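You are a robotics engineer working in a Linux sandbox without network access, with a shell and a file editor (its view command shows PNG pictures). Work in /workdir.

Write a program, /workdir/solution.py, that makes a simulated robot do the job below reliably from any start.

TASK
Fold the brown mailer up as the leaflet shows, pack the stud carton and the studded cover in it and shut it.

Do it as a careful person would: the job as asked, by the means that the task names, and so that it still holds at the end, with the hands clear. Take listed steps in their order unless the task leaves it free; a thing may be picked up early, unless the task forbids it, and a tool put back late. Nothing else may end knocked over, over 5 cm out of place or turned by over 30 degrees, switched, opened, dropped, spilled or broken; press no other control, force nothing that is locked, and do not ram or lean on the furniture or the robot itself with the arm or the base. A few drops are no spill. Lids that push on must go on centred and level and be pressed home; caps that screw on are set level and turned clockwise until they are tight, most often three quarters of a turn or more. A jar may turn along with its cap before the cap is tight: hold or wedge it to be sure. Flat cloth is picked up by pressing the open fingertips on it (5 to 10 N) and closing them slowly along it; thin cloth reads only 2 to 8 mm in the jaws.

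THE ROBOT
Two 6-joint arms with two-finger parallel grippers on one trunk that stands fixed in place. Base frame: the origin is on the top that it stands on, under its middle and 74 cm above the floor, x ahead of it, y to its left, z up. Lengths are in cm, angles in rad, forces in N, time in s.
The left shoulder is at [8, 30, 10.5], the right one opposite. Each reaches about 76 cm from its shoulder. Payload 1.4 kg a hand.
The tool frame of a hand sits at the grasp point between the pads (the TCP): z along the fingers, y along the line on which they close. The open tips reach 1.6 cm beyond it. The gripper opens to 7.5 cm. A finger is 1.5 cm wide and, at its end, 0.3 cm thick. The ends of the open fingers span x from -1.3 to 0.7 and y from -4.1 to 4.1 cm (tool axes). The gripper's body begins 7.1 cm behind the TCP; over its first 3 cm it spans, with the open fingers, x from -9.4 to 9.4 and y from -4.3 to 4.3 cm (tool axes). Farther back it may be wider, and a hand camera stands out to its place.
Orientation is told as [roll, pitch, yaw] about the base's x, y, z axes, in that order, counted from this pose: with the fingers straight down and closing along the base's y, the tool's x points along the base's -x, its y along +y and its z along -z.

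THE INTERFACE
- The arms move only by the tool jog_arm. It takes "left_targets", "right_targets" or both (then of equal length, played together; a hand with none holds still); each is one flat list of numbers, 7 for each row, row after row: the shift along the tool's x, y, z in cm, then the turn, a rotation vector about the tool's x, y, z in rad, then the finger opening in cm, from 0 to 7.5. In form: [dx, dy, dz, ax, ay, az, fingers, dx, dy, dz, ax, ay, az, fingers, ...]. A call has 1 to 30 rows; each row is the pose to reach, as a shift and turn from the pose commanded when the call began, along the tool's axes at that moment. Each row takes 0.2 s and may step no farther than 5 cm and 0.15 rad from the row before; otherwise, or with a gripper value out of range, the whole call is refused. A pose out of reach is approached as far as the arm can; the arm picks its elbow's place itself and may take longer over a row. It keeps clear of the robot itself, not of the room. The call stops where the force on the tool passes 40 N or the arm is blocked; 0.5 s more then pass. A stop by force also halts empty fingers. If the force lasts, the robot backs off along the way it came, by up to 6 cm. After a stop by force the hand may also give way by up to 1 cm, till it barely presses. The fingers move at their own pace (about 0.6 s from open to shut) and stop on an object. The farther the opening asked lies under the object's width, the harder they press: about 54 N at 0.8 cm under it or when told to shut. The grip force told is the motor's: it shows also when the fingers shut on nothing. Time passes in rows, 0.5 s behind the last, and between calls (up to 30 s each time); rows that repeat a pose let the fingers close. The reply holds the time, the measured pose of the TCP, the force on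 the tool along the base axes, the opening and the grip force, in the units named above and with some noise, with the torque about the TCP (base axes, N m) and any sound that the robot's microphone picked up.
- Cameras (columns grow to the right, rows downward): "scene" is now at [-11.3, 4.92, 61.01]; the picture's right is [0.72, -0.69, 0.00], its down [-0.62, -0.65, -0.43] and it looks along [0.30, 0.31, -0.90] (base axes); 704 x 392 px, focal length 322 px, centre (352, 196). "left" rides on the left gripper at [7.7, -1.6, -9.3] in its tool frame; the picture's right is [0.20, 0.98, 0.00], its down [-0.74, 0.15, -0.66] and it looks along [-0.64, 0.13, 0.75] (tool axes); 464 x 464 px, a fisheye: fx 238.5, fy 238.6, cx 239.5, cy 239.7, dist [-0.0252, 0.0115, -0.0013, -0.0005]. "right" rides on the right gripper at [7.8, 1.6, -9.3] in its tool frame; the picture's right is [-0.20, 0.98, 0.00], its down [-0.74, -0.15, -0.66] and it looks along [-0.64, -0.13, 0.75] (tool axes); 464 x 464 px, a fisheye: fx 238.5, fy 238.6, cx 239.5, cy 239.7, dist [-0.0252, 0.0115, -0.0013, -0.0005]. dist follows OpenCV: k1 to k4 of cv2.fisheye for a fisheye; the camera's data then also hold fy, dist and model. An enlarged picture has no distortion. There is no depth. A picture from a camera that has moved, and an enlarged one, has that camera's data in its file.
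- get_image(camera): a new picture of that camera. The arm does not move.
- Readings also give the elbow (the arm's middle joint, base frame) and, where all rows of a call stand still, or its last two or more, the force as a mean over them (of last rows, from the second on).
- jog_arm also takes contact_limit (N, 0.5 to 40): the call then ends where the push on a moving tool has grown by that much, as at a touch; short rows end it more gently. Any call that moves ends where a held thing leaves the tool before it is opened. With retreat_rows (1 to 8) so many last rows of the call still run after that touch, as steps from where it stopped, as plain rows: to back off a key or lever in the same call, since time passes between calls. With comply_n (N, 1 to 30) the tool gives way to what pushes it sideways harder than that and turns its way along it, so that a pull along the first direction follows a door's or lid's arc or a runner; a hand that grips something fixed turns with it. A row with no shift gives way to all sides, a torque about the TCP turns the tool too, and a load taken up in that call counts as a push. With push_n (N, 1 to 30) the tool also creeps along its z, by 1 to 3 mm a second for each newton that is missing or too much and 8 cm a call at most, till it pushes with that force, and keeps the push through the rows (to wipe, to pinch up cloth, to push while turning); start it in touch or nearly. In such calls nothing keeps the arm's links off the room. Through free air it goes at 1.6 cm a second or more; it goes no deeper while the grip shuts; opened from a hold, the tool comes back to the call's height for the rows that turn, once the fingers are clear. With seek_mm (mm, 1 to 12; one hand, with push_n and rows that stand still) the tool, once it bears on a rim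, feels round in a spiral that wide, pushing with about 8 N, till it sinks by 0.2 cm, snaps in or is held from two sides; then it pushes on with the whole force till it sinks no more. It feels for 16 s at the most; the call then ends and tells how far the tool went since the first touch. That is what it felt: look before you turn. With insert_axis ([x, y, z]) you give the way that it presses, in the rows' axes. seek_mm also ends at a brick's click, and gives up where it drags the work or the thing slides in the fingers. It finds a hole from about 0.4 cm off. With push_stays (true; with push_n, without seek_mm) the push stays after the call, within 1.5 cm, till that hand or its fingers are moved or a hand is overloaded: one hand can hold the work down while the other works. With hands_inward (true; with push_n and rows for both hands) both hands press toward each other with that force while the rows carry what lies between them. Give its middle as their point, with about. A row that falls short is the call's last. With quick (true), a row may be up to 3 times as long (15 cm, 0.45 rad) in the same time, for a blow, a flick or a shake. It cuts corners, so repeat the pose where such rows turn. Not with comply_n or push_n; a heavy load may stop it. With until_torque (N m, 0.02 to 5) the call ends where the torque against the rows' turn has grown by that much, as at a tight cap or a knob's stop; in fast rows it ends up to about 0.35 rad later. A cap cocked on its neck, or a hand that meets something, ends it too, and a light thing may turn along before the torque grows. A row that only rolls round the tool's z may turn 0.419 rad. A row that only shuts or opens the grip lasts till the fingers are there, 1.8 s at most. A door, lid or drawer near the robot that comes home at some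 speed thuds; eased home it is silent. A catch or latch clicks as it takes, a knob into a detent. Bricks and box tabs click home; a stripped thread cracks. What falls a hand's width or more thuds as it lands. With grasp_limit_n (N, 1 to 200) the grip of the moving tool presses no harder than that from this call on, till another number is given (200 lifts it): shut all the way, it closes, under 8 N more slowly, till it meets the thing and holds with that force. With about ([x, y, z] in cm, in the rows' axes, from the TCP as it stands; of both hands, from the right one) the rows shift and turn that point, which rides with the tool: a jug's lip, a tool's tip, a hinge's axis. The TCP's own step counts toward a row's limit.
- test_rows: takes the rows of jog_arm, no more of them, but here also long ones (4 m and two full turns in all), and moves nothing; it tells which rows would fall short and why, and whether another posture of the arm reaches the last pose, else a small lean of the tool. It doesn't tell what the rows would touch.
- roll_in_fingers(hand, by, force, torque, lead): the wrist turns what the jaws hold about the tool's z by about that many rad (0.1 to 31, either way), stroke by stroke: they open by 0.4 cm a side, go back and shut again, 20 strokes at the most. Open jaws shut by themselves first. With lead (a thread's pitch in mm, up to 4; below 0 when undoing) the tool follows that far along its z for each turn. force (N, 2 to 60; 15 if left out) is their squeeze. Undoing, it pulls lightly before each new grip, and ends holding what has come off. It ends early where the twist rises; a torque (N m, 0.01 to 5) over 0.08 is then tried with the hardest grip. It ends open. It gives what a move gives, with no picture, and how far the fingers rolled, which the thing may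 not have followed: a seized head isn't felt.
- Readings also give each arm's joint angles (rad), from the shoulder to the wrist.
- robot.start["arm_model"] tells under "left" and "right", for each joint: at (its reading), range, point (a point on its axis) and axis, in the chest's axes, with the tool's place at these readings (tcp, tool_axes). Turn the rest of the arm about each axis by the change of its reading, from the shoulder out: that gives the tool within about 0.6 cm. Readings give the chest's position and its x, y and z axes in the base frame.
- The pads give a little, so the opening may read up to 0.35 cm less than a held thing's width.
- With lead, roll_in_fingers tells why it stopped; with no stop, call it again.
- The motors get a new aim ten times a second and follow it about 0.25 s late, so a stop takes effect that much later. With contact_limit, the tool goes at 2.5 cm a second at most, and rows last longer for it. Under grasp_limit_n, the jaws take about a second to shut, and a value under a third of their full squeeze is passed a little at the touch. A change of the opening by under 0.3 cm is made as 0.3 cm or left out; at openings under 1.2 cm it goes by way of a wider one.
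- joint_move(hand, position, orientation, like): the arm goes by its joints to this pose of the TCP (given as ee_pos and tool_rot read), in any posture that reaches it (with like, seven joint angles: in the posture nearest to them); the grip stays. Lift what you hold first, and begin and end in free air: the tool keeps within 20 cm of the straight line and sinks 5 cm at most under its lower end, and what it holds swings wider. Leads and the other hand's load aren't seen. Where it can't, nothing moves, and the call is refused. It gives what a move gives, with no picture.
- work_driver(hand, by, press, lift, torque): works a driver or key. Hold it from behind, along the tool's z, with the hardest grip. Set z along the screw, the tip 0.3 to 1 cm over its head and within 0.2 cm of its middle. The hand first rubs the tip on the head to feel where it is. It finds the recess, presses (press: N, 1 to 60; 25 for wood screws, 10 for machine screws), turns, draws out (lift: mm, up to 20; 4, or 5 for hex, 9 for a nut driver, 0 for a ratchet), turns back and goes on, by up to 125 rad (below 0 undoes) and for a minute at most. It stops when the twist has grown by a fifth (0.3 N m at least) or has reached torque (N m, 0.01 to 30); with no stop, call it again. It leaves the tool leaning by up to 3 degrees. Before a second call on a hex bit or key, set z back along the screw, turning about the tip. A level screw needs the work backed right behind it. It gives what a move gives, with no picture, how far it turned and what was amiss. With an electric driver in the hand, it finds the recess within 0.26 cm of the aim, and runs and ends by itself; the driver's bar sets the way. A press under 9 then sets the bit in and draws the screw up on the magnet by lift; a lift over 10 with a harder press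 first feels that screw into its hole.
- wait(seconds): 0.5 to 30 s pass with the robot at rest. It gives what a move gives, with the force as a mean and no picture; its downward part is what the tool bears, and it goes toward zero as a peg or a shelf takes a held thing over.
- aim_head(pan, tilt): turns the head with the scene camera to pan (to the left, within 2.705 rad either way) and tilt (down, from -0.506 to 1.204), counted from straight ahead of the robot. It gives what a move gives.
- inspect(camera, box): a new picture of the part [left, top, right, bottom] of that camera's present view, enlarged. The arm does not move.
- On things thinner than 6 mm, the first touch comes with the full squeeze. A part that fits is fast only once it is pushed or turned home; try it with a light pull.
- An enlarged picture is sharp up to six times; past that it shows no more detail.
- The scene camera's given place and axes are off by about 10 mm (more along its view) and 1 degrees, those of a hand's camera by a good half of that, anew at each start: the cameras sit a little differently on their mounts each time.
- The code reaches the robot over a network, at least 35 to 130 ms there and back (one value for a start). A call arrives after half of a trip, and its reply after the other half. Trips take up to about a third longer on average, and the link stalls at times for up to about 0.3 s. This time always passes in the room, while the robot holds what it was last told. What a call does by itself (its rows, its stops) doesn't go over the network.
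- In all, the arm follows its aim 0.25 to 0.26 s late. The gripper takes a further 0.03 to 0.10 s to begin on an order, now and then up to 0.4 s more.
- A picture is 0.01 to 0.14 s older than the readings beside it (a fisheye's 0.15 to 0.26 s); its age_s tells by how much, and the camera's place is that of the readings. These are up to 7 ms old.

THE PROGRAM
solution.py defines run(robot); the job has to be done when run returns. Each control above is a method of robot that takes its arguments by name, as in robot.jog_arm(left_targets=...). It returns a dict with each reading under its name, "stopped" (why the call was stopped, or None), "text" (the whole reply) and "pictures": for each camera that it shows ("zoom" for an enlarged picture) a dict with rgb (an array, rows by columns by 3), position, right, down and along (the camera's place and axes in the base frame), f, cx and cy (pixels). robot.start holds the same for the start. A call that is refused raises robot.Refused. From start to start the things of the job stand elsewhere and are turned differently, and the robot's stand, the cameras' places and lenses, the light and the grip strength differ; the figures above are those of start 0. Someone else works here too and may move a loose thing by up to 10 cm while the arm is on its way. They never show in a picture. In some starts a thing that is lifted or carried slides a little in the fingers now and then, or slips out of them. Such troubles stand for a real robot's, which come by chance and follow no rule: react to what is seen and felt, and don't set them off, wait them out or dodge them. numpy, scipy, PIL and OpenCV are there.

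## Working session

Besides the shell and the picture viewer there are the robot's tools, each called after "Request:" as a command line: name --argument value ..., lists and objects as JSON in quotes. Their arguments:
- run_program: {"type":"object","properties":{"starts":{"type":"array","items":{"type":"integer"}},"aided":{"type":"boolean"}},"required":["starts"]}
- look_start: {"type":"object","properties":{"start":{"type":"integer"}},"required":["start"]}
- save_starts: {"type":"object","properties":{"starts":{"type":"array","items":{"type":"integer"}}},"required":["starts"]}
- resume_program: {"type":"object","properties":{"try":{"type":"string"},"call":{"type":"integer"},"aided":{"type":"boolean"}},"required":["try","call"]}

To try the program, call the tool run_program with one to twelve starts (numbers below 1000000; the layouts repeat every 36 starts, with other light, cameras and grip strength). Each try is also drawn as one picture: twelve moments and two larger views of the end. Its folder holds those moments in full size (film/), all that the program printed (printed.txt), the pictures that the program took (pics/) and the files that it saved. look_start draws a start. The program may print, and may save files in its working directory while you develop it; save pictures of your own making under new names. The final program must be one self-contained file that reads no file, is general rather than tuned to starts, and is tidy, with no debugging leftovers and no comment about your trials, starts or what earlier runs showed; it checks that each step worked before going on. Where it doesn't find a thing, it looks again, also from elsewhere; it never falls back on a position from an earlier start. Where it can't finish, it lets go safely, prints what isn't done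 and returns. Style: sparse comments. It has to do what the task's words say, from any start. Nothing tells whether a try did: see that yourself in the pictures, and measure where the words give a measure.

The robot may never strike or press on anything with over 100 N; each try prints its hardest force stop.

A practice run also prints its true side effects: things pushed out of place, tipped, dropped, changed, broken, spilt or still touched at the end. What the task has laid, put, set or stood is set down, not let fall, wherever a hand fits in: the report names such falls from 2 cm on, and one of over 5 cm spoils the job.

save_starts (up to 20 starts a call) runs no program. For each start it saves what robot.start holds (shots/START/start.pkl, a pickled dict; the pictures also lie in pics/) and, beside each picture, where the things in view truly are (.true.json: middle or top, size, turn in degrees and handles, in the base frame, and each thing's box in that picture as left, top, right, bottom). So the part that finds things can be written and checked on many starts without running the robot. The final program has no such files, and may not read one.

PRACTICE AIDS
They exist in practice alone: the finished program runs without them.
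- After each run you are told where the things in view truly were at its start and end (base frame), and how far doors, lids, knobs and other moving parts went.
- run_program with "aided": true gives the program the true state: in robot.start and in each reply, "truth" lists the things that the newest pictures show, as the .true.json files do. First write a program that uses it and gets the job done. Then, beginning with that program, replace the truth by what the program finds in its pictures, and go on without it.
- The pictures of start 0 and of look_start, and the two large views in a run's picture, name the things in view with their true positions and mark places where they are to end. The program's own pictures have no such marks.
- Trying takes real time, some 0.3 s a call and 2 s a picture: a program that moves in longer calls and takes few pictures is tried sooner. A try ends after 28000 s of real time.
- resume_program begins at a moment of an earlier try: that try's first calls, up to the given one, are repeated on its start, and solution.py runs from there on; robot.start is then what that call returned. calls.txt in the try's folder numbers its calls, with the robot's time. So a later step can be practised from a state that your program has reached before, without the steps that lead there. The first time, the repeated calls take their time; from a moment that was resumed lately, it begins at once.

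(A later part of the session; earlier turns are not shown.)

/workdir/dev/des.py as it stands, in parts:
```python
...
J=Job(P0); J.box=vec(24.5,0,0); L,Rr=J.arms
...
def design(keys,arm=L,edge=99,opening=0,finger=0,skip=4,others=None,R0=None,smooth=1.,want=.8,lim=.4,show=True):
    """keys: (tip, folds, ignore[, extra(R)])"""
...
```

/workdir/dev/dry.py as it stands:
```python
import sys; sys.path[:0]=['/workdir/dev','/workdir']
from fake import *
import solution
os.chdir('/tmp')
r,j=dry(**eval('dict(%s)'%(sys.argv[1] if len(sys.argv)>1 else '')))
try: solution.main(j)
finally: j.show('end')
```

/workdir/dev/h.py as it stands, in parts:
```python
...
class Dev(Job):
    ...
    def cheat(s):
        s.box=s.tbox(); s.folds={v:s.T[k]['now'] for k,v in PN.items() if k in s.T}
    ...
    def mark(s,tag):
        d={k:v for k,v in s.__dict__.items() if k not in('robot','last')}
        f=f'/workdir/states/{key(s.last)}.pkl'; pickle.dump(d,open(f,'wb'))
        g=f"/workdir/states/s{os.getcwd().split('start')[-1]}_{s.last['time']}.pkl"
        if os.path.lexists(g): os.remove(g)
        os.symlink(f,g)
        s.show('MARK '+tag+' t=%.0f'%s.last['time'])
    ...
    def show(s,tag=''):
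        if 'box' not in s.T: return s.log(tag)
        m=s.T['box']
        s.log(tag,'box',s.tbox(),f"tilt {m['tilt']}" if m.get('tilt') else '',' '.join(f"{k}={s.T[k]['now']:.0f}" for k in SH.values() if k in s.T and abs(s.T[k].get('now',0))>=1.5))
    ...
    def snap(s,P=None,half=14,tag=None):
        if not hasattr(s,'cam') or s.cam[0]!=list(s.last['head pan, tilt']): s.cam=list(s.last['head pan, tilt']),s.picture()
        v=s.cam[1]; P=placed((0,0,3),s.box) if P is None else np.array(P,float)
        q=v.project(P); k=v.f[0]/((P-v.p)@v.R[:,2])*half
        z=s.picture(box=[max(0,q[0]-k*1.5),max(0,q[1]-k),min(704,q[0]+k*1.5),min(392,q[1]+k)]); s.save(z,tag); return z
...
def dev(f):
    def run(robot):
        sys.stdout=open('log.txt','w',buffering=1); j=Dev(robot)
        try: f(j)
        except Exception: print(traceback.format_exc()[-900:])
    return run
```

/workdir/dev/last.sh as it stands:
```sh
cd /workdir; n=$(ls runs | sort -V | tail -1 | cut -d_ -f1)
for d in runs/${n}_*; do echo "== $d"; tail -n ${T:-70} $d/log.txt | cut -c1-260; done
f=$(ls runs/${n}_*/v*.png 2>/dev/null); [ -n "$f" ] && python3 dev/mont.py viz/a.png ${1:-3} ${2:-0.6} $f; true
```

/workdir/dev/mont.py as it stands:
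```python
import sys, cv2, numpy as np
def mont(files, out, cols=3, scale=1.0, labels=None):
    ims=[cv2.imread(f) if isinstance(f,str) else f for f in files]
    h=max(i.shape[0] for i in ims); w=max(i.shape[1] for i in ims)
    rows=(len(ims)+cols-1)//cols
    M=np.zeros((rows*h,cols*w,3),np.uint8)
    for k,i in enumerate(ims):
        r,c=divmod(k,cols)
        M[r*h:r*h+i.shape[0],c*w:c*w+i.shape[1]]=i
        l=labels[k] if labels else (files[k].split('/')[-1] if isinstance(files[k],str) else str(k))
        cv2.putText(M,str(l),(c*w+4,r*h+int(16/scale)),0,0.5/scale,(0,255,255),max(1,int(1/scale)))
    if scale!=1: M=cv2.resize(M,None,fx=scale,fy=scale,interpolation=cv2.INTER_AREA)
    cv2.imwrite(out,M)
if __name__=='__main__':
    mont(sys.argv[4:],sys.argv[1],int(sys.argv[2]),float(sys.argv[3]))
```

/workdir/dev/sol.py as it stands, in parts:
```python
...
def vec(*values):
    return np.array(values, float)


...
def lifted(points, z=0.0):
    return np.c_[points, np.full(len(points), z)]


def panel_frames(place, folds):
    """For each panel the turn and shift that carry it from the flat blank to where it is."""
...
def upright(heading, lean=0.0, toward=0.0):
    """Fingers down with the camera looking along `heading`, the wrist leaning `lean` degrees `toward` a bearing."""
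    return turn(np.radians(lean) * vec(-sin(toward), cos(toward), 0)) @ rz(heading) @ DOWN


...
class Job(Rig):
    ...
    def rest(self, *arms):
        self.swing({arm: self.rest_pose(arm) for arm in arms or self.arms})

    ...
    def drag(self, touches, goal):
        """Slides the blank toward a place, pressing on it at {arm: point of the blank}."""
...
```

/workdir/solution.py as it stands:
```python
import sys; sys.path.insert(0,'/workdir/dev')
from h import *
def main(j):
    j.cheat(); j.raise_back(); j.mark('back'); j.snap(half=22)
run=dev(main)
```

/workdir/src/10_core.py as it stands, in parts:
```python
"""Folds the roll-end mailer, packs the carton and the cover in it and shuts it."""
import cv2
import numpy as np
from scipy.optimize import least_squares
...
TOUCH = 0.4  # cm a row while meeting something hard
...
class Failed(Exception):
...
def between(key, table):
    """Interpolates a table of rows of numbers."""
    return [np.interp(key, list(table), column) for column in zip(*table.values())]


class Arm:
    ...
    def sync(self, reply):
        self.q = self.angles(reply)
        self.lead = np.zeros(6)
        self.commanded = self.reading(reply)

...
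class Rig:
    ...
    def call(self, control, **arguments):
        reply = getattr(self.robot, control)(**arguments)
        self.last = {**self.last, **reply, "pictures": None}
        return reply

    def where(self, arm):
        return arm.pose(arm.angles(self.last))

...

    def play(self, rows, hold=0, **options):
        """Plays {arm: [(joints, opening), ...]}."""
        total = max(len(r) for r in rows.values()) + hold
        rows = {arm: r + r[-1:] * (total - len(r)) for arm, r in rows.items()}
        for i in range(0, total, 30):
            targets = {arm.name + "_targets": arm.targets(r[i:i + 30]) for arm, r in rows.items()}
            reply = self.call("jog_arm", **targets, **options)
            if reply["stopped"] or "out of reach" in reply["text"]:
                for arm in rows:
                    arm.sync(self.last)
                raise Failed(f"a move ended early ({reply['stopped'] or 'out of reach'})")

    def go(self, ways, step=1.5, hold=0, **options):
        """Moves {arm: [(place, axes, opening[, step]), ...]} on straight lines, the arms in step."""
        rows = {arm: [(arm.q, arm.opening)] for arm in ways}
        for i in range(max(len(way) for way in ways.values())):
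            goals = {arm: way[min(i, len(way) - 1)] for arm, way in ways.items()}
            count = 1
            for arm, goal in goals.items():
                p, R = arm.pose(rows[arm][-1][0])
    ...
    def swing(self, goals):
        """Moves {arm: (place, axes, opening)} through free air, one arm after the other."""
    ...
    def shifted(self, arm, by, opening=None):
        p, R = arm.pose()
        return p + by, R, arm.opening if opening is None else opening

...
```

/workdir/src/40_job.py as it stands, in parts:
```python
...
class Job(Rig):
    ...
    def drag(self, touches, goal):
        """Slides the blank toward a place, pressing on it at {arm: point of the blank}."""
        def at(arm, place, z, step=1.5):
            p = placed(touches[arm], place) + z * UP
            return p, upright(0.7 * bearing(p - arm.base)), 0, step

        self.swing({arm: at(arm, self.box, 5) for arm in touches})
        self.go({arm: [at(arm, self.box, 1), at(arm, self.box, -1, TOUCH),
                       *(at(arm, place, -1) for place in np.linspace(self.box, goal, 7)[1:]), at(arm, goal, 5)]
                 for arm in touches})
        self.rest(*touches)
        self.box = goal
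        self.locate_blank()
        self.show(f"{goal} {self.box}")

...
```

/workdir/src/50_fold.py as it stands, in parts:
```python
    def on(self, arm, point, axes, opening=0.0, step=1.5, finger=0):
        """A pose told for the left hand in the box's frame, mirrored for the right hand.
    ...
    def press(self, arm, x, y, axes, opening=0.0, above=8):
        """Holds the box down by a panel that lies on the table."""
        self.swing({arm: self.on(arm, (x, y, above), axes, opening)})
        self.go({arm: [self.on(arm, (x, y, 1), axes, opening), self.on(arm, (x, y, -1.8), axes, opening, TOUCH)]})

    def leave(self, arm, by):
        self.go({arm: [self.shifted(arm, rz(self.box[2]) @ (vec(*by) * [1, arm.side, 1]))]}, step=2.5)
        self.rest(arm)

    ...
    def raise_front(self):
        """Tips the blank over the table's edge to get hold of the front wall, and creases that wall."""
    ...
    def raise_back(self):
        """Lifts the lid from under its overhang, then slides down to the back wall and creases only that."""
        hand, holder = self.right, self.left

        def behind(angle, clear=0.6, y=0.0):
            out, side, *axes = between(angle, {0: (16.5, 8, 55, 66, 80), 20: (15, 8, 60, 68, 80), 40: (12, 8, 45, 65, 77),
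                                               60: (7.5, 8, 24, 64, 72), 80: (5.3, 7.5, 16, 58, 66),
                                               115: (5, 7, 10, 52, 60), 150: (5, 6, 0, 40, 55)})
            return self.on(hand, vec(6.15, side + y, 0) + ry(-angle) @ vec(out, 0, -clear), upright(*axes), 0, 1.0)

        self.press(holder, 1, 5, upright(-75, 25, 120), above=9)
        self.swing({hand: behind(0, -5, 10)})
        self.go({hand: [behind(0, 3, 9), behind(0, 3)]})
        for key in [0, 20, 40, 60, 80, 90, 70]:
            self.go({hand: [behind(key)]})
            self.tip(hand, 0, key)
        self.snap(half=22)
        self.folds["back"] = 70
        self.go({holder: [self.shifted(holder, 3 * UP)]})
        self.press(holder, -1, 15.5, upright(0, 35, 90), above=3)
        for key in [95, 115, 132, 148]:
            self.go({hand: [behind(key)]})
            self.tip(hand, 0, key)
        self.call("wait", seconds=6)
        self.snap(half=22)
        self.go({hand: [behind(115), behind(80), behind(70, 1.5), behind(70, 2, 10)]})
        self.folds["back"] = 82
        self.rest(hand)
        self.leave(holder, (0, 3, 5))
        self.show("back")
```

```bash
cd /workdir; python3 - <<'E'
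s=open('src/50_fold.py').read()
s=s.replace('''        self.swing({hand: behind(0, -5, 10)})
        self.go({hand: [behind(0, 3, 9), behind(0, 3)]})
''','''        self.swing({hand: self.on(hand, (25, 15, 4), upright(30, 50, 105))})
        self.go({hand: [self.on(hand, (25, 14, -3), upright(50, 60, 90)), behind(0, 3)]})
''').replace("behind(70, 1.5), behind(70, 2, 10)]","behind(70, 1.5), self.on(hand, (12, 16, 7), upright(10, 45, 80))]")
open('src/50_fold.py','w').write(s)
E
python3 dev/dry.py "box=(27,0,0),edge=43,angles={'FW':83}" 2>&1 | cut -c1-220
```

```text
[5] t=14.3 0 tip [23.06  7.88 -0.81] F[0, 0, 0] op -0.0 box [27.1 -0.2 -0.1]  FW=83 LID=3 rWG=6
        hits l.f1/floor:20.9 r.wm/table:16.8 r.f1'''/rWG:0.5 r.f0/LID:0.4
[6] t=16.0 20 tip [22.95  7.8   2.15] F[0, 0, 0] op -0.0 box [27.1 -0.2 -0.1]  FW=83 BW=8 LID=7 rWG=7
        hits r.wm/table:25.4 l.f1/floor:9.7 r.f0/LID:0.5 r.f1'''/rWG:0.6
[7] t=17.7 40 tip [15.68  8.03  7.43] F[0, 0, 0] op -0.0 box [27.1 -0.2 -0.2]  FW=83 BW=24 LID=36 rWG=12
        hits r.wm/table:49.4 l.f1/floor:9.9 r.f0/LID:0.6 r.f1'''/rWG:0.3 r.f1''/rWG:0.2 r.f0/rWG:2.1 r.f0'/rWG:0.8 r.f1'/rWG:0.5 r.f1/LID:0.9 r.f1/rWG:0.8
[8] t=19.4 60 tip [10.74  7.99  6.64] F[0, 0, 0] op -0.01 box [27.1 -0.2 -0.2]  FW=83 BW=31 LID=81 rWG=4
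        hits l.f1/floor:9.9 r.f1/LID:1.7 r.f1/rWG:0.9 r.f1''/rWG:0.4
[9] t=20.5 80 tip [10.22  7.83  6.58] F[0, 0, 0] op -0.05 box [27.  -0.1 -0.6]  FW=83 BW=31 LID=86 rWG=4
        hits l.f1/floor:11.4 r.f1/LID:10.8 l.wm/FLAP:0.6 l.palm/FLAP:2.0
[10] t=21.2 90 tip [9.87 7.75 6.63] F[0, 0, 0] op -0.05 box [26.8 -0.1 -1.6]  FW=83 BW=31 LID=86 rWG=4
        hits l.f1/floor:12.3 r.f1/LID:13.1 l.wm/FLAP:0.9 l.palm/FLAP:3.2
[11] t=22.3 70 tip [9.82 7.74 6.6 ] F[0, 0, 0] op -0.02 box [26.7 -0.1 -1.8]  FW=83 BW=30 LID=86 rWG=4
        hits l.f1/floor:12.1 r.f1/LID:11.8 l.wm/FLAP:0.6 l.palm/FLAP:3.1
[15] t=30.7 95 tip [6.59 7.27 5.59] F[0, 0, 0] op -0.01 box [ 23.8   1.4 -10. ]  FW=83 BW=14 LID=96 rWG=4
        hits l.f1/floor:10.0 r.f1/LID:3.8 l.wm/FLAP:0.1 l.palm/FLAP:0.9 l.f0/lOW:19.1
[16] t=31.6 115 tip [4.84 6.94 5.17] F[0, 0, 0] op -0.01 box [ 23.8   1.4 -10.1]  FW=83 BW=19 LID=116 rWG=4
        hits r.f1/LID:1.9 l.f0/lOW:11.6
[17] t=32.5 132 tip [3.77 6.61 4.49] F[0, 0, 0] op -0.0 box [ 23.7   1.4 -10.1]  FW=83 BW=24 LID=132 rWG=4
        hits r.f1/LID:2.8 l.f0/lOW:8.7
[18] t=33.4 148 tip [3.41 6.28 4.04] F[0, 0, 0] op -0.0 box [ 23.7   1.4 -10.2]  FW=83 BW=23 LID=140 rWG=4
        hits r.f1/LID:6.5 l.f0/lOW:7.3
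[23] t=49.6 back box [ 23.4   2.4 -10.8]  FW=83 BW=6 LID=83 rWG=4
        hits r.f1/LID:5.8 l.f0/lOW:13.4
[23] t=49.6 back box [ 23.4   2.4 -10.8]  FW=83 BW=6 LID=83 rWG=4
[23] t=49.6 end box [ 23.4   2.4 -10.8]  FW=83 BW=6 LID=83 rWG=4
```

```bash
cd /workdir; cat > /tmp/w3.py <<'E'
import sys; sys.path.insert(0,'/workdir/dev')
from des import *
for box,edge in(((29,-3,0),44),((29,-10,0),44),((29,-3,0),38),((35,-3,0),44)):
  J.box=vec(*box);print(box,edge)
  keys=[(vec(*p),{'front':83,'back':a,'lid':l,('wing',1):w,('back ear',1):e},()) for p,a,l,w,e in[((22.5,8.5,-2.5),0,0,10,0),((22,8.5,3),10,6,30,0),((17,8.5,3),16,7,35,0),((13.5,8.5,2.8),26,3,30,25),((10.6,9,2.6),37,0,20,25),((9.2,9,4),60,0,0,10),((7.2,8,5),85,0,0,0)]]
  design(keys,edge=edge,R0=(20,65,90),want=.4)
E
time python3 /tmp/w3.py
```

```text
(29, -3, 0) 44
[22.5  8.5 -2.5] (47, 65, 82) q [ 8. 74. 49. 57. 25. 54.] miss 0.0 lim 22 table 5.4 trunk 22.2 own 39.1 {('wing', 1): 0.5}
[22.   8.5  3. ] (56, 65, 81) q [ 8. 67. 52. 64. 25. 62.] miss 0.0 lim 22 table 6.4 trunk 22.2 own 40.0 {('wing', 1): 0.1}
[17.   8.5  3. ] (54, 65, 76) q [ 9. 60. 67. 65. 26. 56.] miss 0.0 lim 22 table 2.6 trunk 22.1 own 36.0 {'lid': 0.7, ('wing', 1): 0.2}
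[13.5  8.5  2.8] (41, 65, 73) q [10. 56. 73. 65. 26. 42.] miss 0.0 lim 22 table 0.8 trunk 22.1 own 32.7 {'lid': 0.6, ('wing', 1): 0.2}
[10.6  9.   2.6] (32, 62, 69) q [11. 53. 77. 67. 30. 33.] miss 0.0 lim 19 table 0.4 trunk 22.0 own 29.8 {('back ear', 1): 0.3, ('wing', 1): -0.0}
[9.2 9.  4. ] (21, 66, 71) q [11. 49. 83. 65. 25. 22.] miss 0.0 lim 22 table 0.8 trunk 22.0 own 26.5 {('back ear', 1): 0.6, ('wing', 1): 0.3}
[7.2 8.  5. ] (17, 64, 69) q [14. 45. 87. 63. 27. 22.] miss 0.0 lim 24 table 1.0 trunk 22.0 own 25.5 {}
cost 3.5
(29, -10, 0) 44
[22.5  8.5 -2.5] (49, 64, 79) q [15. 77. 43. 51. 26. 70.] miss 0.0 lim 23 table 5.6 trunk 21.9 own 43.1 {('wing', 1): 0.5}
[22.   8.5  3. ] (53, 65, 78) q [15. 71. 45. 57. 25. 73.] miss 0.0 lim 22 table 6.7 trunk 21.9 own 43.1 {('wing', 1): 0.1}
[17.   8.5  3. ] (53, 64, 71) q [17. 65. 56. 63. 26. 68.] miss 0.0 lim 23 table 3.2 trunk 21.8 own 39.5 {'lid': 0.6, ('wing', 1): 0.2}
[13.5  8.5  2.8] (44, 64, 67) q [19. 62. 62. 65. 26. 57.] miss 0.0 lim 22 table 1.1 trunk 21.8 own 37.2 {'lid': 0.5, ('wing', 1): 0.2}
[10.6  9.   2.6] (34, 61, 64) q [20. 57. 68. 65. 30. 48.] miss 0.0 lim 22 table 0.3 trunk 21.6 own 34.9 {('back ear', 1): 0.4, ('wing', 1): 0.1}
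[9.2 9.  4. ] (27, 57, 63) q [22. 52. 71. 65. 33. 44.] miss 0.0 lim 22 table 1.3 trunk 21.5 own 33.4 {('back ear', 1): 0.6, ('wing', 1): 0.2}
[7.2 8.  5. ] (18, 53, 62) q [25. 47. 74. 63. 37. 41.] miss 0.0 lim 24 table 2.7 trunk 21.2 own 31.9 {('wing', 1): 0.6}
cost 1.6
(29, -3, 0) 38
[22.5  8.5 -2.5] (47, 65, 82) q [ 8. 74. 50. 57. 25. 55.] miss 0.0 lim 22 table 6.7 trunk 22.2 own 39.1 {('wing', 1): 0.5}
[22.   8.5  3. ] (59, 65, 81) q [ 8. 66. 54. 63. 25. 65.] miss 0.0 lim 22 table 6.7 trunk 22.2 own 39.9 {('wing', 1): 0.1}
[17.   8.5  3. ] (60, 65, 76) q [ 9. 59. 69. 64. 26. 61.] miss 0.0 lim 22 table 6.7 trunk 22.1 own 35.8 {('wing', 1): 0.2}
[13.5  8.5  2.8] (56, 64, 72) q [10. 55. 76. 65. 27. 56.] miss 0.0 lim 22 table 5.1 trunk 22.1 own 33.1 {'lid': 0.7, ('wing', 1): 0.4}
[10.6  9.   2.6] (54, 65, 71) q [10. 51. 85. 63. 27. 52.] miss 0.0 lim 23 table 2.5 trunk 22.1 own 30.5 {('back ear', 1): 0.2, ('wing', 1): 0.4}
[9.2 9.  4. ] (51, 62, 69) q [11. 47. 87. 64. 30. 51.] miss 0.0 lim 22 table 2.9 trunk 22.1 own 29.5 {('back ear', 1): 0.2, ('wing', 1): 0.3}
[7.2 8.  5. ] (50, 63, 67) q [13. 44. 91. 64. 29. 51.] miss 0.0 lim 23 table 1.4 trunk 22.0 own 28.5 {'back': 0.5, ('back ear', 1): 0.4, ('wing', 1): 0.6}
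cost 0.3
(35, -3, 0) 44
[22.5  8.5 -2.5] (56, 66, 90) q [ 7. 81. 37. 48. 25. 72.] miss 0.0 lim 22 table 6.7 trunk 22.2 own 43.9 {('wing', 1): 0.4}
[22.   8.5  3. ] (64, 66, 89) q [ 7. 73. 41. 54. 25. 79.] miss 0.0 lim 21 table 6.7 trunk 22.2 own 44.5 {('wing', 1): 0.0}
[17.   8.5  3. ] (67, 65, 81) q [ 7. 68. 51. 65. 25. 72.] miss 0.0 lim 22 table 6.6 trunk 22.2 own 40.6 {('wing', 1): 0.2}
[13.5  8.5  2.8] (59, 64, 78) q [ 8. 63. 61. 64. 26. 62.] miss 0.0 lim 22 table 4.3 trunk 22.1 own 37.9 {('wing', 1): 0.3}
[10.6  9.   2.6] (52, 65, 76) q [ 8. 59. 68. 65. 26. 53.] miss 0.0 lim 22 table 2.2 trunk 22.1 own 35.5 {'back': 0.7, ('back ear', 1): 0.1, ('wing', 1): 0.2}
[9.2 9.  4. ] (41, 66, 76) q [ 9. 56. 71. 65. 25. 42.] miss 0.0 lim 21 table 2.5 trunk 22.1 own 33.3 {('back ear', 1): 0.2, ('wing', 1): 0.3}
[7.2 8.  5. ] (33, 61, 74) q [11. 50. 75. 63. 29. 40.] miss 0.0 lim 24 table 3.5 trunk 22.0 own 31.8 {'back': 0.4, ('back ear', 1): 0.2, ('wing', 1): 0.5}
cost 0.6
real	0m4.095s
user	0m4.230s
sys	0m0.054s
```

```bash
cd /workdir; python3 - <<'E'
s=open('src/50_fold.py').read()
a=s.index("        def behind(angle");b=s.index("        self.press(holder, 1, 5")
s=s[:a]+'''        def behind(angle, clear=0.6):
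            out, y, *axes = between(angle, {0: (16.5, 8, 50, 65, 85), 12: (16, 8, 60, 65, 84), 18: (11, 8, 62, 65, 78),
                                            32: (6.8, 7.5, 55, 64, 73), 60: (6.2, 7.5, 42, 62, 70),
                                            85: (5.2, 7.5, 25, 56, 66), 115: (5, 7, 10, 50, 60), 150: (5, 6, 0, 40, 55)})
            return self.on(hand, vec(6.15, y, 0) + ry(-angle) @ vec(out, 0, -clear), upright(*axes), 0, 1.0)

'''+s[b:]
s=s.replace("[0, 20, 40, 60, 80, 90, 70]","[12, 18, 32, 46, 60, 85, 95, 70]")
open('src/50_fold.py','w').write(s)
E
python3 dev/dry.py "box=(28,3,0),edge=37,angles={'FW':83}" 2>&1 | cut -c1-220
```

```text
[5] t=15.1 12 tip [21.84  7.95  2.67] F[0, 0, 0] op 0.0 box [28.2  2.8 -0.2]  FW=83 BW=10 LID=8 rWG=17
        hits l.f1/floor:22.4 r.f1'''/rWG:0.9 r.f1''/rWG:0.3 r.f0'/rWG:0.3 r.f0''/rWG:0.1 r.f0/rWG:0.1 r.f1'/rWG:0.1
[6] t=16.8 18 tip [16.88  8.07  2.84] F[0, 0, 0] op -0.0 box [28.1  2.8 -0.2]  FW=83 BW=16 LID=10 rWG=20
        hits l.f1/floor:10.1 r.f1'''/rWG:0.9 r.f1''/rWG:0.7 r.f0/rWG:0.1 r.f0'/rWG:0.5 r.f0''/rWG:0.4 r.f0'''/rWG:1.6 r.f1/rWG:1.4 r.f1'/rWG:0.0
[7] t=18.3 32 tip [14.52  8.13  3.08] F[0, 0, 0] op -0.0 box [28.1  2.8 -0.2]  FW=83 BW=25 LID=7 rWG=18
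        hits l.f1/floor:10.1 r.f1''/rWG:0.6 r.f1/rWG:1.8 r.f1'/rWG:0.4 r.wm/table:4.3
[8] t=19.2 46 tip [11.42  7.58  4.43] F[0, 0, 0] op -0.01 box [28.1  2.8 -0.3]  FW=83 BW=48 LID=5 rWG=12
        hits r.wm/table:4.2 l.f1/floor:10.3 r.f1/rWG:1.4 r.f1'/rWG:0.5 r.f1''/rWG:0.1 r.f1/LID:0.9
[9] t=20.1 60 tip [10.05  7.55  5.27] F[0, 0, 0] op -0.01 box [28.1  2.8 -0.3]  FW=83 BW=60 LID=6 rWG=7
        hits l.f1/floor:10.2 r.f1/LID:0.6 r.f1/rWG:1.0 r.f1'/rWG:0.2
[10] t=21.2 85 tip [7.58 7.45 5.54] F[0, 0, 0] op -0.01 box [28.1  2.8 -0.4]  FW=83 BW=82 LID=3 rWG=7
        hits l.f1/floor:10.4 r.f1/LID:1.3 r.f1/rWG:0.7 r.f1/BW:1.4
[11] t=21.9 95 tip [6.86 7.41 5.51] F[0, 0, 0] op -0.02 box [28.1  2.8 -0.4]  FW=83 BW=89 rWG=7
        hits l.f1/floor:10.3 r.f1/BW:3.5 l.wm/FLAP:0.5
[12] t=23.0 70 tip [8.94 7.54 5.06] F[0, 0, 0] op 0.0 box [28.1  2.8 -0.5]  FW=83 BW=67 LID=3 rWG=7
        hits l.f1/floor:10.4 r.f1/BW:2.9 l.wm/FLAP:0.4 r.f1/LID:0.7 r.f1/rWG:0.2
[16] t=31.4 95 tip [6.62 7.3  5.38] F[0, 0, 0] op -0.0 box [26.3  3.9 -6.1]  FW=83 BW=66 rWG=7
        hits l.f1/floor:10.0 r.f1/BW:1.8 r.f1/LID:1.5 r.f1/rWG:0.3 l.f0/lOW:19.0
[17] t=32.3 115 tip [4.95 6.97 5.07] F[0, 0, 0] op -0.01 box [26.3  3.9 -6.3]  FW=83 BW=81 LID=3 rWG=7
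        hits r.f1/BW:2.0 l.f0/lOW:13.2
[18] t=33.2 132 tip [3.94 6.59 4.63] F[0, 0, 0] op -0.0 box [26.2  3.9 -6.4]  FW=83 BW=92
        hits r.f1/BW:3.4 l.f0/lOW:11.5 r.cam/rWG:0.9
[19] t=34.1 148 tip [3.68 6.32 4.35] F[0, 0, 0] op -0.0 box [26.2  3.9 -6.5]  FW=83 BW=95
        hits r.f1/BW:5.9 r.cam/rWG:2.5 l.f0/lOW:8.4
[24] t=50.3 back box [25.7  4.8 -7.7]  FW=83 BW=42 rWG=7
        hits r.f1/BW:5.6 r.cam/rWG:2.2 l.f0/lOW:10.6 r.stalk/rWG:3.7 r.f0/BW:0.8 r.f0/LID:0.5 r.f1/LID:0.4 r.f1/rWG:0.2 r.f0'''/rWG:0.5
[24] t=50.3 back box [25.7  4.8 -7.7]  FW=83 BW=42 rWG=7
[24] t=50.3 end box [25.7  4.8 -7.7]  FW=83 BW=42 rWG=7
```

```bash
cd /workdir; cat > /tmp/w3.py <<'E'
import sys; sys.path.insert(0,'/workdir/dev')
from des import *
for box in((27,0,0),(35,0,0)):
  J.box=vec(*box);print(box)
  sw=np.vstack([lifted(p@fr[n][0].T+fr[n][1],-1.5) for a in(110,120,130) for fr in[panel_frames(J.box,{'back':a})] for n,p in PANEL_POINTS.items() if n in('lid','flap',('wing',1),('back ear',1))])
  for X in(-4,-2,0):
    for R0 in((0,55,90),(-60,55,90),(70,55,90)):
      design([(vec(X,9.5,.3),{'front':83,'back':140},('floor',('outer',1)))],R0=R0,want=.5,others=sw)
E
time python3 /tmp/w3.py | grep -v ^cost
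```

```text
(27, 0, 0)
[-4.   9.5  0.3] (7, 61, 100) q [ 12.  -1. 163. -17.  36.  37.] miss 0.0 lim 11 table 0.5 trunk 15.5 own 6.8 {('front ear', 1): 0.3, ('back ear', 1): 0.2, ('outer', 1): 0.2, ('top', 1): 0.4, ('inner', 1): 0.5, ('wing', 1): 0.1}
[-4.   9.5  0.3] (-61, 56, 91) q [ 22. -10. 154.   6.  40. -25.] miss 0.0 lim 20 table -0.2 trunk 19.6 own 6.1 {'lid': 0.6, ('front ear', 1): -0.2, ('wing', 1): -1.3}
[-4.   9.5  0.3] (72, 36, 88) q [ 18.  -5. 151.  22.  56.  94.] miss 0.0 lim 22 table -0.3 trunk 17.6 own 12.0 {('front ear', 1): -0.2, ('outer', 1): 0.4, ('top', 1): 0.7, ('inner', 1): -0.4, ('wing', 1): -1.0}
[-2.   9.5  0.3] (5, 62, 106) q [ 12.  -1. 164. -25.  39.  38.] miss 0.0 lim 10 table 0.5 trunk 15.6 own 7.5 {('back ear', 1): -0.2, ('outer', 1): 0.3, ('top', 1): 0.4, ('inner', 1): 0.5, ('wing', 1): -0.2}
[-2.   9.5  0.3] (4, 63, 106) q [ 12.   0. 165. -27.  38.  38.] miss 0.0 lim 9 table 0.5 trunk 15.7 own 7.4 {('back ear', 1): -0.1, ('outer', 1): 0.2, ('top', 1): 0.3, ('inner', 1): 0.4, ('wing', 1): -0.0}
[-2.   9.5  0.3] (48, 43, 99) q [ 15.  -2. 153.   9.  52.  71.] miss 0.0 lim 21 table -0.1 trunk 15.9 own 13.9 {('back ear', 1): 0.2, ('outer', 1): 0.3, ('inner', 1): -0.1, ('wing', 1): -1.3}
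[0.  9.5 0.3] (-22, 63, 97) q [ 12.   5. 151.  -9.  33.   8.] miss 0.0 lim 22 table 0.6 trunk 20.2 own 7.9 {'back': 0.5, ('back ear', 1): -0.5, ('outer', 1): 0.4, ('top', 1): 0.7, ('wing', 1): -0.1}
[0.  9.5 0.3] (-23, 63, 99) q [ 12.   3. 154. -12.  34.   9.] miss 0.0 lim 20 table 0.7 trunk 19.9 own 7.7 {'back': 0.5, ('back ear', 1): -0.5, ('outer', 1): 0.4, ('wing', 1): -0.3}
[0.  9.5 0.3] (75, 37, 102) q [ 17.  -4. 151.  12.  58.  98.] miss 0.0 lim 19 table -0.2 trunk 19.7 own 13.9 {('back ear', 1): -0.2, ('outer', 1): 0.4, ('top', 1): 0.7, ('inner', 1): -0.5, ('wing', 1): -0.2}
(35, 0, 0)
[-4.   9.5  0.3] (7, 62, 102) q [  9.  13. 146. -13.  34.  34.] miss 0.0 lim 28 table 0.5 trunk 20.5 own 11.8 {('front ear', 1): 0.1, ('back ear', 1): 0.4, ('outer', 1): 0.2, ('top', 1): 0.3, ('inner', 1): 0.5, ('wing', 1): 0.2}
[-4.   9.5  0.3] (-61, 56, 91) q [ 16.   8. 135.  14.  37. -34.] miss 0.0 lim 34 table -0.2 trunk 20.2 own 13.4 {'lid': 0.6, ('front ear', 1): -0.2, ('wing', 1): -1.3}
[-4.   9.5  0.3] (73, 37, 89) q [ 13.  12. 134.  26.  54.  89.] miss 0.0 lim 28 table -0.5 trunk 20.8 own 19.2 {('front ear', 1): -0.3, ('outer', 1): 0.3, ('top', 1): 0.5, ('inner', 1): -0.4, ('wing', 1): -0.8}
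[-2.   9.5  0.3] (13, 63, 115) q [ 10.  11. 154. -33.  43.  45.] miss 0.0 lim 20 table 0.5 trunk 19.3 own 13.2 {('front ear', 1): 0.6, ('outer', 1): 0.3, ('top', 1): 0.3, ('inner', 1): 0.4, ('wing', 1): 0.0}
[-2.   9.5  0.3] (13, 63, 115) q [ 10.  11. 154. -33.  43.  45.] miss 0.0 lim 20 table 0.5 trunk 19.3 own 13.2 {('front ear', 1): 0.6, ('outer', 1): 0.3, ('top', 1): 0.3, ('inner', 1): 0.4, ('wing', 1): 0.0}
[-2.   9.5  0.3] (13, 63, 115) q [ 10.  11. 154. -33.  43.  45.] miss 0.0 lim 20 table 0.5 trunk 19.3 own 13.2 {('front ear', 1): 0.6, ('outer', 1): 0.3, ('top', 1): 0.3, ('inner', 1): 0.4, ('wing', 1): 0.0}
[0.  9.5 0.3] (-21, 62, 96) q [  9.  20. 130.   5.  32.   3.] miss 0.0 lim 28 table 0.7 trunk 22.1 own 14.8 {'back': 0.5, ('back ear', 1): -0.5, ('outer', 1): 0.4, ('wing', 1): -0.2}
[0.  9.5 0.3] (19, 65, 126) q [ 12.  12. 159. -49.  53.  52.] miss 0.0 lim 15 table 0.4 trunk 18.7 own 15.2 {('back ear', 1): 0.2, ('outer', 1): 0.1, ('top', 1): 0.3, ('inner', 1): 0.1, ('wing', 1): -0.3}
[0.  9.5 0.3] (81, 36, 99) q [ 12.  13. 132.  20.  57.  98.] miss 0.0 lim 19 table -0.2 trunk 21.0 own 21.3 {('back ear', 1): -0.3, ('outer', 1): 0.5, ('top', 1): 0.7, ('inner', 1): -0.5, ('wing', 1): -0.4}
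real	0m3.850s
user	0m3.988s
sys	0m0.052s
```

```bash
cd /workdir; cat > /tmp/w3.py <<'E'
import sys; sys.path.insert(0,'/workdir/dev')
from des import *
for box,edge in(((27,-3,0),37),((35,-3,0),45)):
  J.box=vec(*box);print(box,edge)
  keys=[(vec(6.15,y,0)+ry(-a)@vec(r,0,-.6),{'front':83,'back':a-lag,('wing',1):w},() if a<70 else('back',)) for a,r,y,lag,w in[(18,11,8,0,30),(36,7,7.5,0,25),(60,6.2,7.5,0,10),(85,5.2,7.5,8,0),(115,5,7,20,0),(150,5,6,30,0)]]
  design(keys,edge=edge,R0=(50,65,80),want=.8)
E
time python3 /tmp/w3.py
```

```text
(27, -3, 0) 37
[16.8  8.   2.8] (67, 74, 75) q [ 9. 60. 76. 64. 17. 62.] miss 0.0 lim 14 table 5.7 trunk 22.1 own 33.9 {'lid': 0.5, ('wing', 1): 0.2}
[12.2  7.5  3.6] (51, 72, 71) q [12. 54. 84. 64. 19. 47.] miss 0.0 lim 16 table 3.1 trunk 22.0 own 30.8 {'lid': 0.2, ('wing', 1): 0.3}
[9.8 7.5 5.1] (24, 67, 69) q [14. 47. 85. 64. 24. 27.] miss 0.0 lim 21 table 4.1 trunk 22.0 own 27.0 {'back': 0.7, 'lid': 0.6, ('wing', 1): 0.5}
[7.2 7.5 5.1] (4, 66, 66) q [16. 44. 87. 66. 25.  9.] miss 0.0 lim 21 table 4.0 trunk 21.9 own 23.1 {'back': 0.1, 'lid': 0.3, ('back ear', 1): 0.2, ('wing', 1): 0.2}
[4.6 7.  4.8] (-22, 52, 57) q [23. 39. 85. 69. 39. -5.] miss 0.0 lim 18 table 5.1 trunk 21.4 own 21.2 {'back': -0.1, 'lid': -0.1, ('back ear', 1): 0.3, ('wing', 1): -0.1}
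[2.1 6.  3. ] (-36, 56, 53) q [ 26.  40.  88.  67.  35. -18.] miss 0.0 lim 19 table 3.4 trunk 21.0 own 19.5 {'back': -0.2, 'lid': -0.0}
cost 9.4
(35, -3, 0) 45
[16.8  8.   2.8] (70, 75, 81) q [ 8. 71. 52. 62. 15. 73.] miss 0.0 lim 12 table 4.8 trunk 22.2 own 40.5 {'lid': 0.7, ('wing', 1): 0.2}
[12.2  7.5  3.6] (55, 72, 77) q [ 9. 64. 62. 65. 18. 56.] miss 0.0 lim 15 table 2.2 trunk 22.1 own 37.2 {'back': 0.5, 'lid': 0.2, ('back ear', 1): 0.5, ('wing', 1): 0.1}
[9.8 7.5 5.1] (29, 68, 75) q [11. 59. 62. 69. 22. 33.] miss 0.0 lim 18 table 3.6 trunk 22.1 own 33.1 {'back': 0.4, 'lid': 0.5, ('back ear', 1): 0.5, ('wing', 1): 0.2}
[7.2 7.5 5.1] (8, 67, 72) q [12. 57. 64. 72. 24. 12.] miss 0.0 lim 15 table 3.8 trunk 22.0 own 29.1 {'back': -0.1, 'lid': 0.1, ('back ear', 1): -0.1, ('wing', 1): -0.0}
[4.6 7.  4.8] (-13, 57, 67) q [17. 51. 66. 72. 34. -1.] miss 0.0 lim 15 table 4.8 trunk 21.8 own 26.5 {'back': -0.3, 'lid': -0.5, ('back ear', 1): -0.3, ('wing', 1): -0.3}
[2.1 6.  3. ] (-49, 46, 62) q [ 24.  44.  72.  68.  44. -26.] miss 0.0 lim 19 table 4.2 trunk 21.2 own 24.8 {'back': -0.5, 'lid': -0.3, ('wing', 1): 0.7}
cost 27.7
real	0m1.891s
user	0m2.037s
sys	0m0.050s
```

```bash
cd /workdir; python3 - <<'E'
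s=open('src/50_fold.py').read()
a=s.index("        def behind(angle")
s=s[:a]+'''        def behind(angle, clear=0.6):
            out, y, *axes = between(angle, {0: (16.5, 8, 50, 65, 85), 12: (16, 8, 60, 66, 84), 19: (11, 8, 58, 67, 78),
                                            34: (6.9, 7.5, 42, 67, 72), 60: (6.2, 7.5, 22, 65, 70),
                                            85: (5.2, 7.5, 3, 62, 68), 115: (5, 7, -20, 52, 60), 150: (5, 6, -40, 42, 58)})
            return self.on(hand, vec(6.15, y, 0) + ry(-angle) @ vec(out, 0, -clear), upright(*axes), 0, 1.0)

        self.press(holder, 0, 15, upright(0, 38, 95), above=4)
        self.swing({hand: self.on(hand, (25, 15, 4), upright(30, 50, 105))})
        self.go({hand: [self.on(hand, (25, 14, -3), upright(50, 60, 90)), behind(0, 3)]})
        for key in [12, 19, 34, 46, 60, 85, 100, 115, 132, 150]:
            self.go({hand: [behind(key)]})
            self.tip(hand, 0, key)
            if key in (34, 85): self.snap(half=24)
        self.call("wait", seconds=6)
        self.snap(half=24)
        self.go({hand: [behind(115), behind(85), behind(72, 1.5), self.on(hand, (12, 16, 7), upright(10, 45, 80))]})
        self.folds["back"] = 82
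        self.rest(hand)
        self.leave(holder, (0, 3, 5))
        self.show("back")
'''
open('src/50_fold.py','w').write(s)
E
python3 dev/dry.py "box=(28,3,0),edge=37,angles={'FW':83}" 2>&1 | cut -c1-220
```

```text
[5] t=13.1 12 tip [21.83  7.91  2.68] F[0, 0, 0] op 0.0 box [28.1  2.9  0. ] tilt 1 FW=83 BW=10 LID=7 rWG=15
        hits l.f0/lOW:18.6 r.f1'''/rWG:0.8 r.f1''/rWG:0.3 r.f0/rWG:0.1 r.f0'/rWG:0.1 r.f1'/rWG:0.1
[6] t=14.8 19 tip [16.83  8.07  3.  ] F[0, 0, 0] op -0.0 box [28.   2.9 -0.2]  FW=83 BW=16 LID=11 rWG=17
        hits r.f0'/rWG:0.5 r.f1'/rWG:0.7 r.f1''/rWG:0.3 r.f1'''/rWG:0.2 l.f0/lOW:14.2 r.f0/rWG:0.6 r.f0''/rWG:0.5 r.f0'''/rWG:0.3 r.f1/rWG:0.3
[7] t=16.3 34 tip [13.46  7.93  3.27] F[0, 0, 0] op 0.0 box [27.9  2.9 -0.5]  FW=83 BW=26 LID=13 rWG=10
        hits r.f1/rWG:1.7 r.f1''/rWG:0.5 l.f0/lOW:14.2 r.f1'/rWG:0.4 r.wm/table:6.9 r.f0/rWG:0.5 r.f0'/rWG:0.2 r.f0''/rWG:0.2 r.f0'''/rWG:0.1
[8] t=17.2 46 tip [11.37  7.61  4.37] F[0, 0, 0] op -0.0 box [27.8  2.9 -0.8]  FW=83 BW=43 LID=4 rWG=5
        hits r.wm/table:3.2 r.f0/rWG:0.2 r.f0'/rWG:0.0 r.f0''/rWG:0.1 r.f0'''/rWG:0.0 l.f0/lOW:14.2 r.f1/LID:0.6 r.f1/rWG:0.8
[9] t=18.1 60 tip [10.06  7.58  5.2 ] F[0, 0, 0] op -0.0 box [27.7  2.9 -1.1]  FW=83 BW=54 rWG=6
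        hits r.f1/LID:1.1 r.f1/rWG:0.5 l.f0/lOW:14.1
[10] t=19.4 85 tip [7.59 7.48 5.46] F[0, 0, 0] op 0.0 box [27.6  2.9 -1.5]  FW=83 BW=75 LID=3 rWG=6
        hits r.f1/LID:3.4 l.f0/lOW:14.1 r.f0/LID:1.5 r.f1/BW:3.9 r.f0/BW:0.8
[11] t=20.3 100 tip [6.24 7.3  5.43] F[0, 0, 0] op 0.0 box [27.6  2.9 -1.6]  FW=83 BW=88 LID=6 rWG=6
        hits r.f0/BW:1.2 l.f0/lOW:14.1 r.f1/BW:1.4
[12] t=21.2 115 tip [4.91 7.03 5.16] F[0, 0, 0] op -0.0 box [27.6  2.9 -1.7]  FW=83 BW=103 LID=8 rWG=6
        hits r.f0/BW:1.4 r.f1/BW:1.0 l.f0/lOW:14.1
[13] t=22.1 132 tip [4.22 6.71 4.84] F[0, 0, 0] op -0.0 box [27.5  2.9 -2.1]  FW=83 BW=110 LID=10 rWG=6
        hits r.f0/BW:4.8 r.f1/BW:1.5 l.f0/lOW:14.1 l.f1'/lBE:6.1
[14] t=23.0 150 tip [3.69 6.26 4.37] F[0, 0, 0] op -0.01 box [27.4  2.9 -2.5]  FW=83 BW=117 LID=11 rWG=6
        hits r.f0/BW:7.9 l.f1'/lBE:8.2 l.f0/lOW:12.9 l.f1/lBE:4.9
[19] t=39.4 back box [26.9  3.9 -5. ]  FW=83 BW=64 rWG=6
        hits r.f0/BW:6.0 l.f1/lBE:5.7 l.f1'/lBE:2.0 l.f0/lOW:14.9
[19] t=39.4 back box [26.9  3.9 -5. ]  FW=83 BW=64 rWG=6
[19] t=39.4 end box [26.9  3.9 -5. ]  FW=83 BW=64 rWG=6
```

```bash
cd /workdir; sed -i 's/self.press(holder, 0, 15, upright(0, 38, 95), above=4)/self.press(holder, -3.8, 16, upright(20, 32, 90), above=4)/' src/50_fold.py
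python3 dev/dry.py "box=(28,3,0),edge=37,angles={'FW':83}" 2>&1 | cut -c1-220 | tail -9
cat > solution.py <<'E'
import sys; sys.path.insert(0,'/workdir/dev')
from h import *
def main(j):
    j.edge=37.8
    j.drag({j.right:(3,0,0)},vec(j.edge-9+1.2,4,0)); j.mark('placed')
    j.raise_front(); j.mark('front'); j.cheat(); j.raise_back(); j.mark('back'); j.snap(half=24)
run=dev(main)
E
```

```text
        hits r.f0/BW:2.0 l.f0/lOW:17.1 r.f1/BW:0.5
[13] t=22.1 132 tip [3.58 6.59 4.45] F[0, 0, 0] op -0.0 box [27.5  2.7 -2.1]  FW=83 BW=119 LID=11 rWG=6
        hits r.f0/BW:2.0 l.f0/lOW:17.1 r.f1/BW:2.2
[14] t=23.0 150 tip [2.6  6.19 3.63] F[0, 0, 0] op -0.0 box [27.5  2.8 -2.1]  FW=83 BW=134 LID=13 rWG=6
        hits r.f1/BW:3.5 l.f0/lOW:17.1
[19] t=39.4 back box [27.   3.9 -3.1]  FW=83 BW=74 LID=2 rWG=6
        hits r.f1/BW:3.3 l.f0/lOW:17.0 r.f0/BW:1.4
[19] t=39.4 back box [27.   3.9 -3.1]  FW=83 BW=74 LID=2 rWG=6
[19] t=39.4 end box [27.   3.9 -3.1]  FW=83 BW=74 LID=2 rWG=6
```

Request:
resume_program --try "031_start13" --call 145 --aided true

```text
start 13: the program ran to its end; ended at 325 s after 15 calls; force stops 0; side effects: spares box front is still touched; picture: runs/038_start13/film.png
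truly, at the start (base frame, cm): brown mailer middle [21.8, 1.4, 0.2], turned 79.0 degrees; stud carton middle [9.1, 60.9, 1.0], turned -2.0 degrees; brown mailer inside top [21.4, 1.5, 0.3], turned 79.0 degrees; studded cover middle [19.3, 36.6, 0.9], turned -129.0 degrees; brown mailer left front ear middle [28.2, -13.3, 0.2], turned to -0.0 degrees (shut 90.0, open 0.0); brown mailer left inner wall middle [17.9, -18.8, 0.2], turned to 0.0 degrees (shut 90.0, open 0.0); brown mailer left wall top middle [18.6, -15.6, 0.2], turned to 0.0 degrees (shut 90.0, open 0.0); brown mailer left outer wall middle [19.2, -12.2, 0.2], turned to 0.0 degrees (shut 90.0, open 0.0); brown mailer front wall middle [30.8, -0.3, 0.2], turned to 0.0 degrees (shut 90.0, open 0.0); brown mailer left back ear middle [10.4, -9.9, 0.2], turned to 0.0 degrees (shut 90.0, open 0.0); brown mailer right inner wall middle [25.6, 21.7, 0.2], turned to 0.0 degrees (shut 90.0, open 0.0); brown mailer back wall middle [12.7, 3.1, 0.2], turned to -0.0 degrees (shut 90.0, open 0.0); brown mailer right front ear middle [33.2, 12.7, 0.2], turned to -0.0 degrees (shut 90.0, open 0.0); brown mailer right wall top middle [25.0, 18.4, 0.2], turned to 0.0 degrees (shut 90.0, open 0.0)
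truly, at the end (base frame, cm): brown mailer middle [28.3, 1.6, 1.0], turned -90.0 degrees; stud carton middle [9.1, 60.9, 1.0], turned -2.0 degrees; brown mailer inside top [28.8, 1.6, 1.1], turned -90.0 degrees; studded cover middle [19.3, 36.6, 0.9], turned -129.0 degrees; brown mailer left front ear middle [19.9, 14.8, 3.4], turned to 0.9 degrees (shut 90.0, open 0.0); brown mailer front wall middle [19.8, 1.6, 3.5], turned to 32.4 degrees (shut 90.0, open 0.0); brown mailer tuck flap middle [55.2, 1.8, -1.1], turned to 0.0 degrees (shut 90.0, open 0.0); brown mailer lid middle [46.5, 1.7, -0.4], turned to -1.2 degrees (shut 90.0, open 0.0); brown mailer left outer wall middle [28.2, 15.5, 1.0], turned to -0.2 degrees (shut 90.0, open 0.0); brown mailer right lid wing middle [46.7, -10.2, -0.4], turned to 0.4 degrees (shut 90.0, open 0.0); brown mailer left wall top middle [28.2, 18.9, 0.9], turned to 0.4 degrees (shut 90.0, open 0.0); brown mailer left lid wing middle [46.6, 13.7, -0.5], turned to 0.3 degrees (shut 90.0, open 0.0); brown mailer back wall middle [37.5, 1.7, 0.2], turned to 2.5 degrees (shut 90.0, open 0.0); brown mailer left inner wall middle [28.2, 22.2, 0.9], turned to -0.0 degrees (shut 90.0, open 0.0); brown mailer right back ear middle [37.5, -11.6, 0.3], turned to 0.5 degrees (shut 90.0, open 0.0); brown mailer left back ear middle [37.3, 14.9, 0.2], turned to 0.4 degrees (shut 90.0, open 0.0)
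truly, parts that move: brown mailer left front ear turns from 90 (shut) to 0 (open) degrees: -0 at the start, -0 to 0.9 on the way, 0.9 at the end; brown mailer left inner wall turns from 90 (shut) to 0 (open) degrees: 0 at the start, 0 to 0 on the way, -0 at the end; brown mailer left wall top turns from 90 (shut) to 0 (open) degrees: 0 at the start, 0 to 0.4 on the way, 0.4 at the end; brown mailer left outer wall turns from 90 (shut) to 0 (open) degrees: 0 at the start, -0.2 to 0 on the way, -0.2 at the end; brown mailer front wall turns from 90 (shut) to 0 (open) degrees: 0 at the start, 0 to 32.4 on the way, 32.4 at the end; brown mailer left back ear turns from 90 (shut) to 0 (open) degrees: 0 at the start, 0 to 0.4 on the way, 0.4 at the end; brown mailer right inner wall turns from 90 (shut) to 0 (open) degrees: 0 at the start, 0 to 0 on the way, -0 at the end; brown mailer back wall turns from 90 (shut) to 0 (open) degrees: -0 at the start, -0.6 to 2.5 on the way, 2.5 at the end
```

```bash
cd /workdir; sh dev/last.sh 4 0.5
```

```text
== runs/038_start13
[150] blank 1.0978853702545166 [26.  1.  0.]
[150] [30.  4.  0.] [26.86  1.53 -0.23] box [26.8  1.4 -1. ]  
[150] MARK placed t=300 box [26.8  1.4 -1. ]  
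[154] tipped box [27.1  1.4 -1. ] tilt 10 LID=-2
[158] on pad box [27.   1.4  0. ] tilt 8 LID=-2
   [160] STOP stopped in row 14 (left hand): the held thing left the tool; the commanded pose is now the measured one
 j.cheat(); j.raise_back(); j.mark('back'); j.snap(half=24)
    ~~~~~~~~~~~~~^^
  File "/workdir/dev/sol.py", line 716, in raise_front
    self.go({hand: [wall(50, 3, (-1.2, 0, -1.2), 0.3), wall(50, 0, (0, 0, 0.3), 0.2)]}, hold=3)
    ~~~~~~~^^^^^^^^^^^^^^^^^^^^^^^^^^^^^^^^^^^^^^^^^^^^^^^^^^^^^^^^^^^^^^^^^^^^^^^^^^^^^^^^^^^^
  File "/workdir/dev/sol.py", line 232, in go
    self.play({arm: r[1:] for arm, r in rows.items()}, hold, **options)
    ~~~~~~~~~^^^^^^^^^^^^^^^^^^^^^^^^^^^^^^^^^^^^^^^^^^^^^^^^^^^^^^^^^^
  File "/workdir/dev/h.py", line 48, in play
    return super().play(rows,*a,**k)
           ~~~~~~~~~~~~^^^^^^^^^^^^^
  File "/workdir/dev/sol.py", line 215, in play
    raise Failed(f"a move ended early ({reply['stopped'] or 'out of reach'})")
sol.Failed: a move ended early (stopped in row 14 (left hand): the held thing left the tool; the commanded pose is now the measured one)
```

View /workdir/viz/a.png

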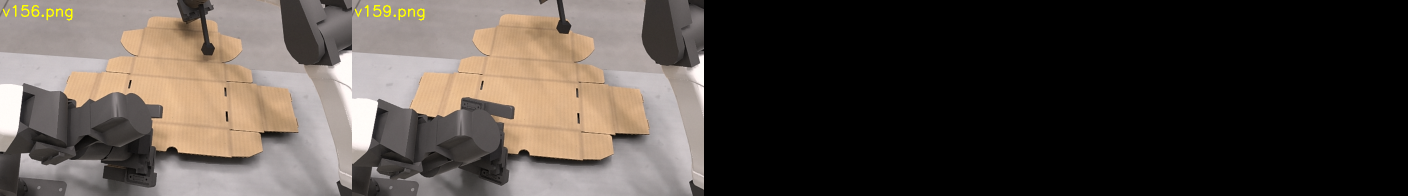

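```bash
cd /workdir; python3 - <<'E'
s=open('src/10_core.py').read()
a=s.index("    def play(");b=s.index("    def go(")
s=s[:a]+'''    def play(self, rows, hold=0, **options):
        """Plays {arm: [(joints, opening), ...]}. Card that shifts in the jaws stops a call; the rest then follows."""
        total, done = max(len(r) for r in rows.values()) + hold, 0
        rows = {arm: r + r[-1:] * (total - len(r)) for arm, r in rows.items()}
        while done < total:
            targets = {arm.name + "_targets": arm.targets(r[done:done + 30]) for arm, r in rows.items()}
            reply = self.call("jog_arm", **targets, **options)
            stopped = reply["stopped"] or "out of reach" * ("out of reach" in reply["text"])
            if not stopped:
                done += 30
                continue
            for arm in rows:
                arm.sync(self.last)
            row = re.search(r"row (\\d+).*left the tool", stopped)
            if not row:
                raise Failed(f"a move ended early ({stopped})")
            done += int(row[1])

'''+s[b:]
s=s.replace('import cv2\n','import re\n\nimport cv2\n',1)
open('src/10_core.py','w').write(s)
s=open('src/40_job.py').read()
a=s.index("        self.go({arm: [at(arm, self.box, 1)");b=s.index("        self.rest(*touches)")
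s=s[:a]+'''        self.go({arm: [at(arm, self.box, 1), at(arm, self.box, -0.7, TOUCH),
                       *(at(arm, place, -0.7) for place in np.linspace(self.box, goal, 7)[1:])] for arm in touches})
        for _ in range(2):  # friction makes the soft arms trail
            self.go({arm: [self.shifted(arm, np.clip((at(arm, goal, 0)[0] - self.where(arm)[0]) * [1, 1, 0], -3, 3))]
                     for arm in touches})
            for arm in touches: self.rep(arm)
        self.go({arm: [at(arm, goal, -0.7), at(arm, goal, 5)] for arm in touches})
'''+s[b:]
open('src/40_job.py','w').write(s)
E
sed -i 's/vec(j.edge-9+1.2,4,0)/vec(j.edge-9,3,0)/' solution.py
```

```text
(no output)
```

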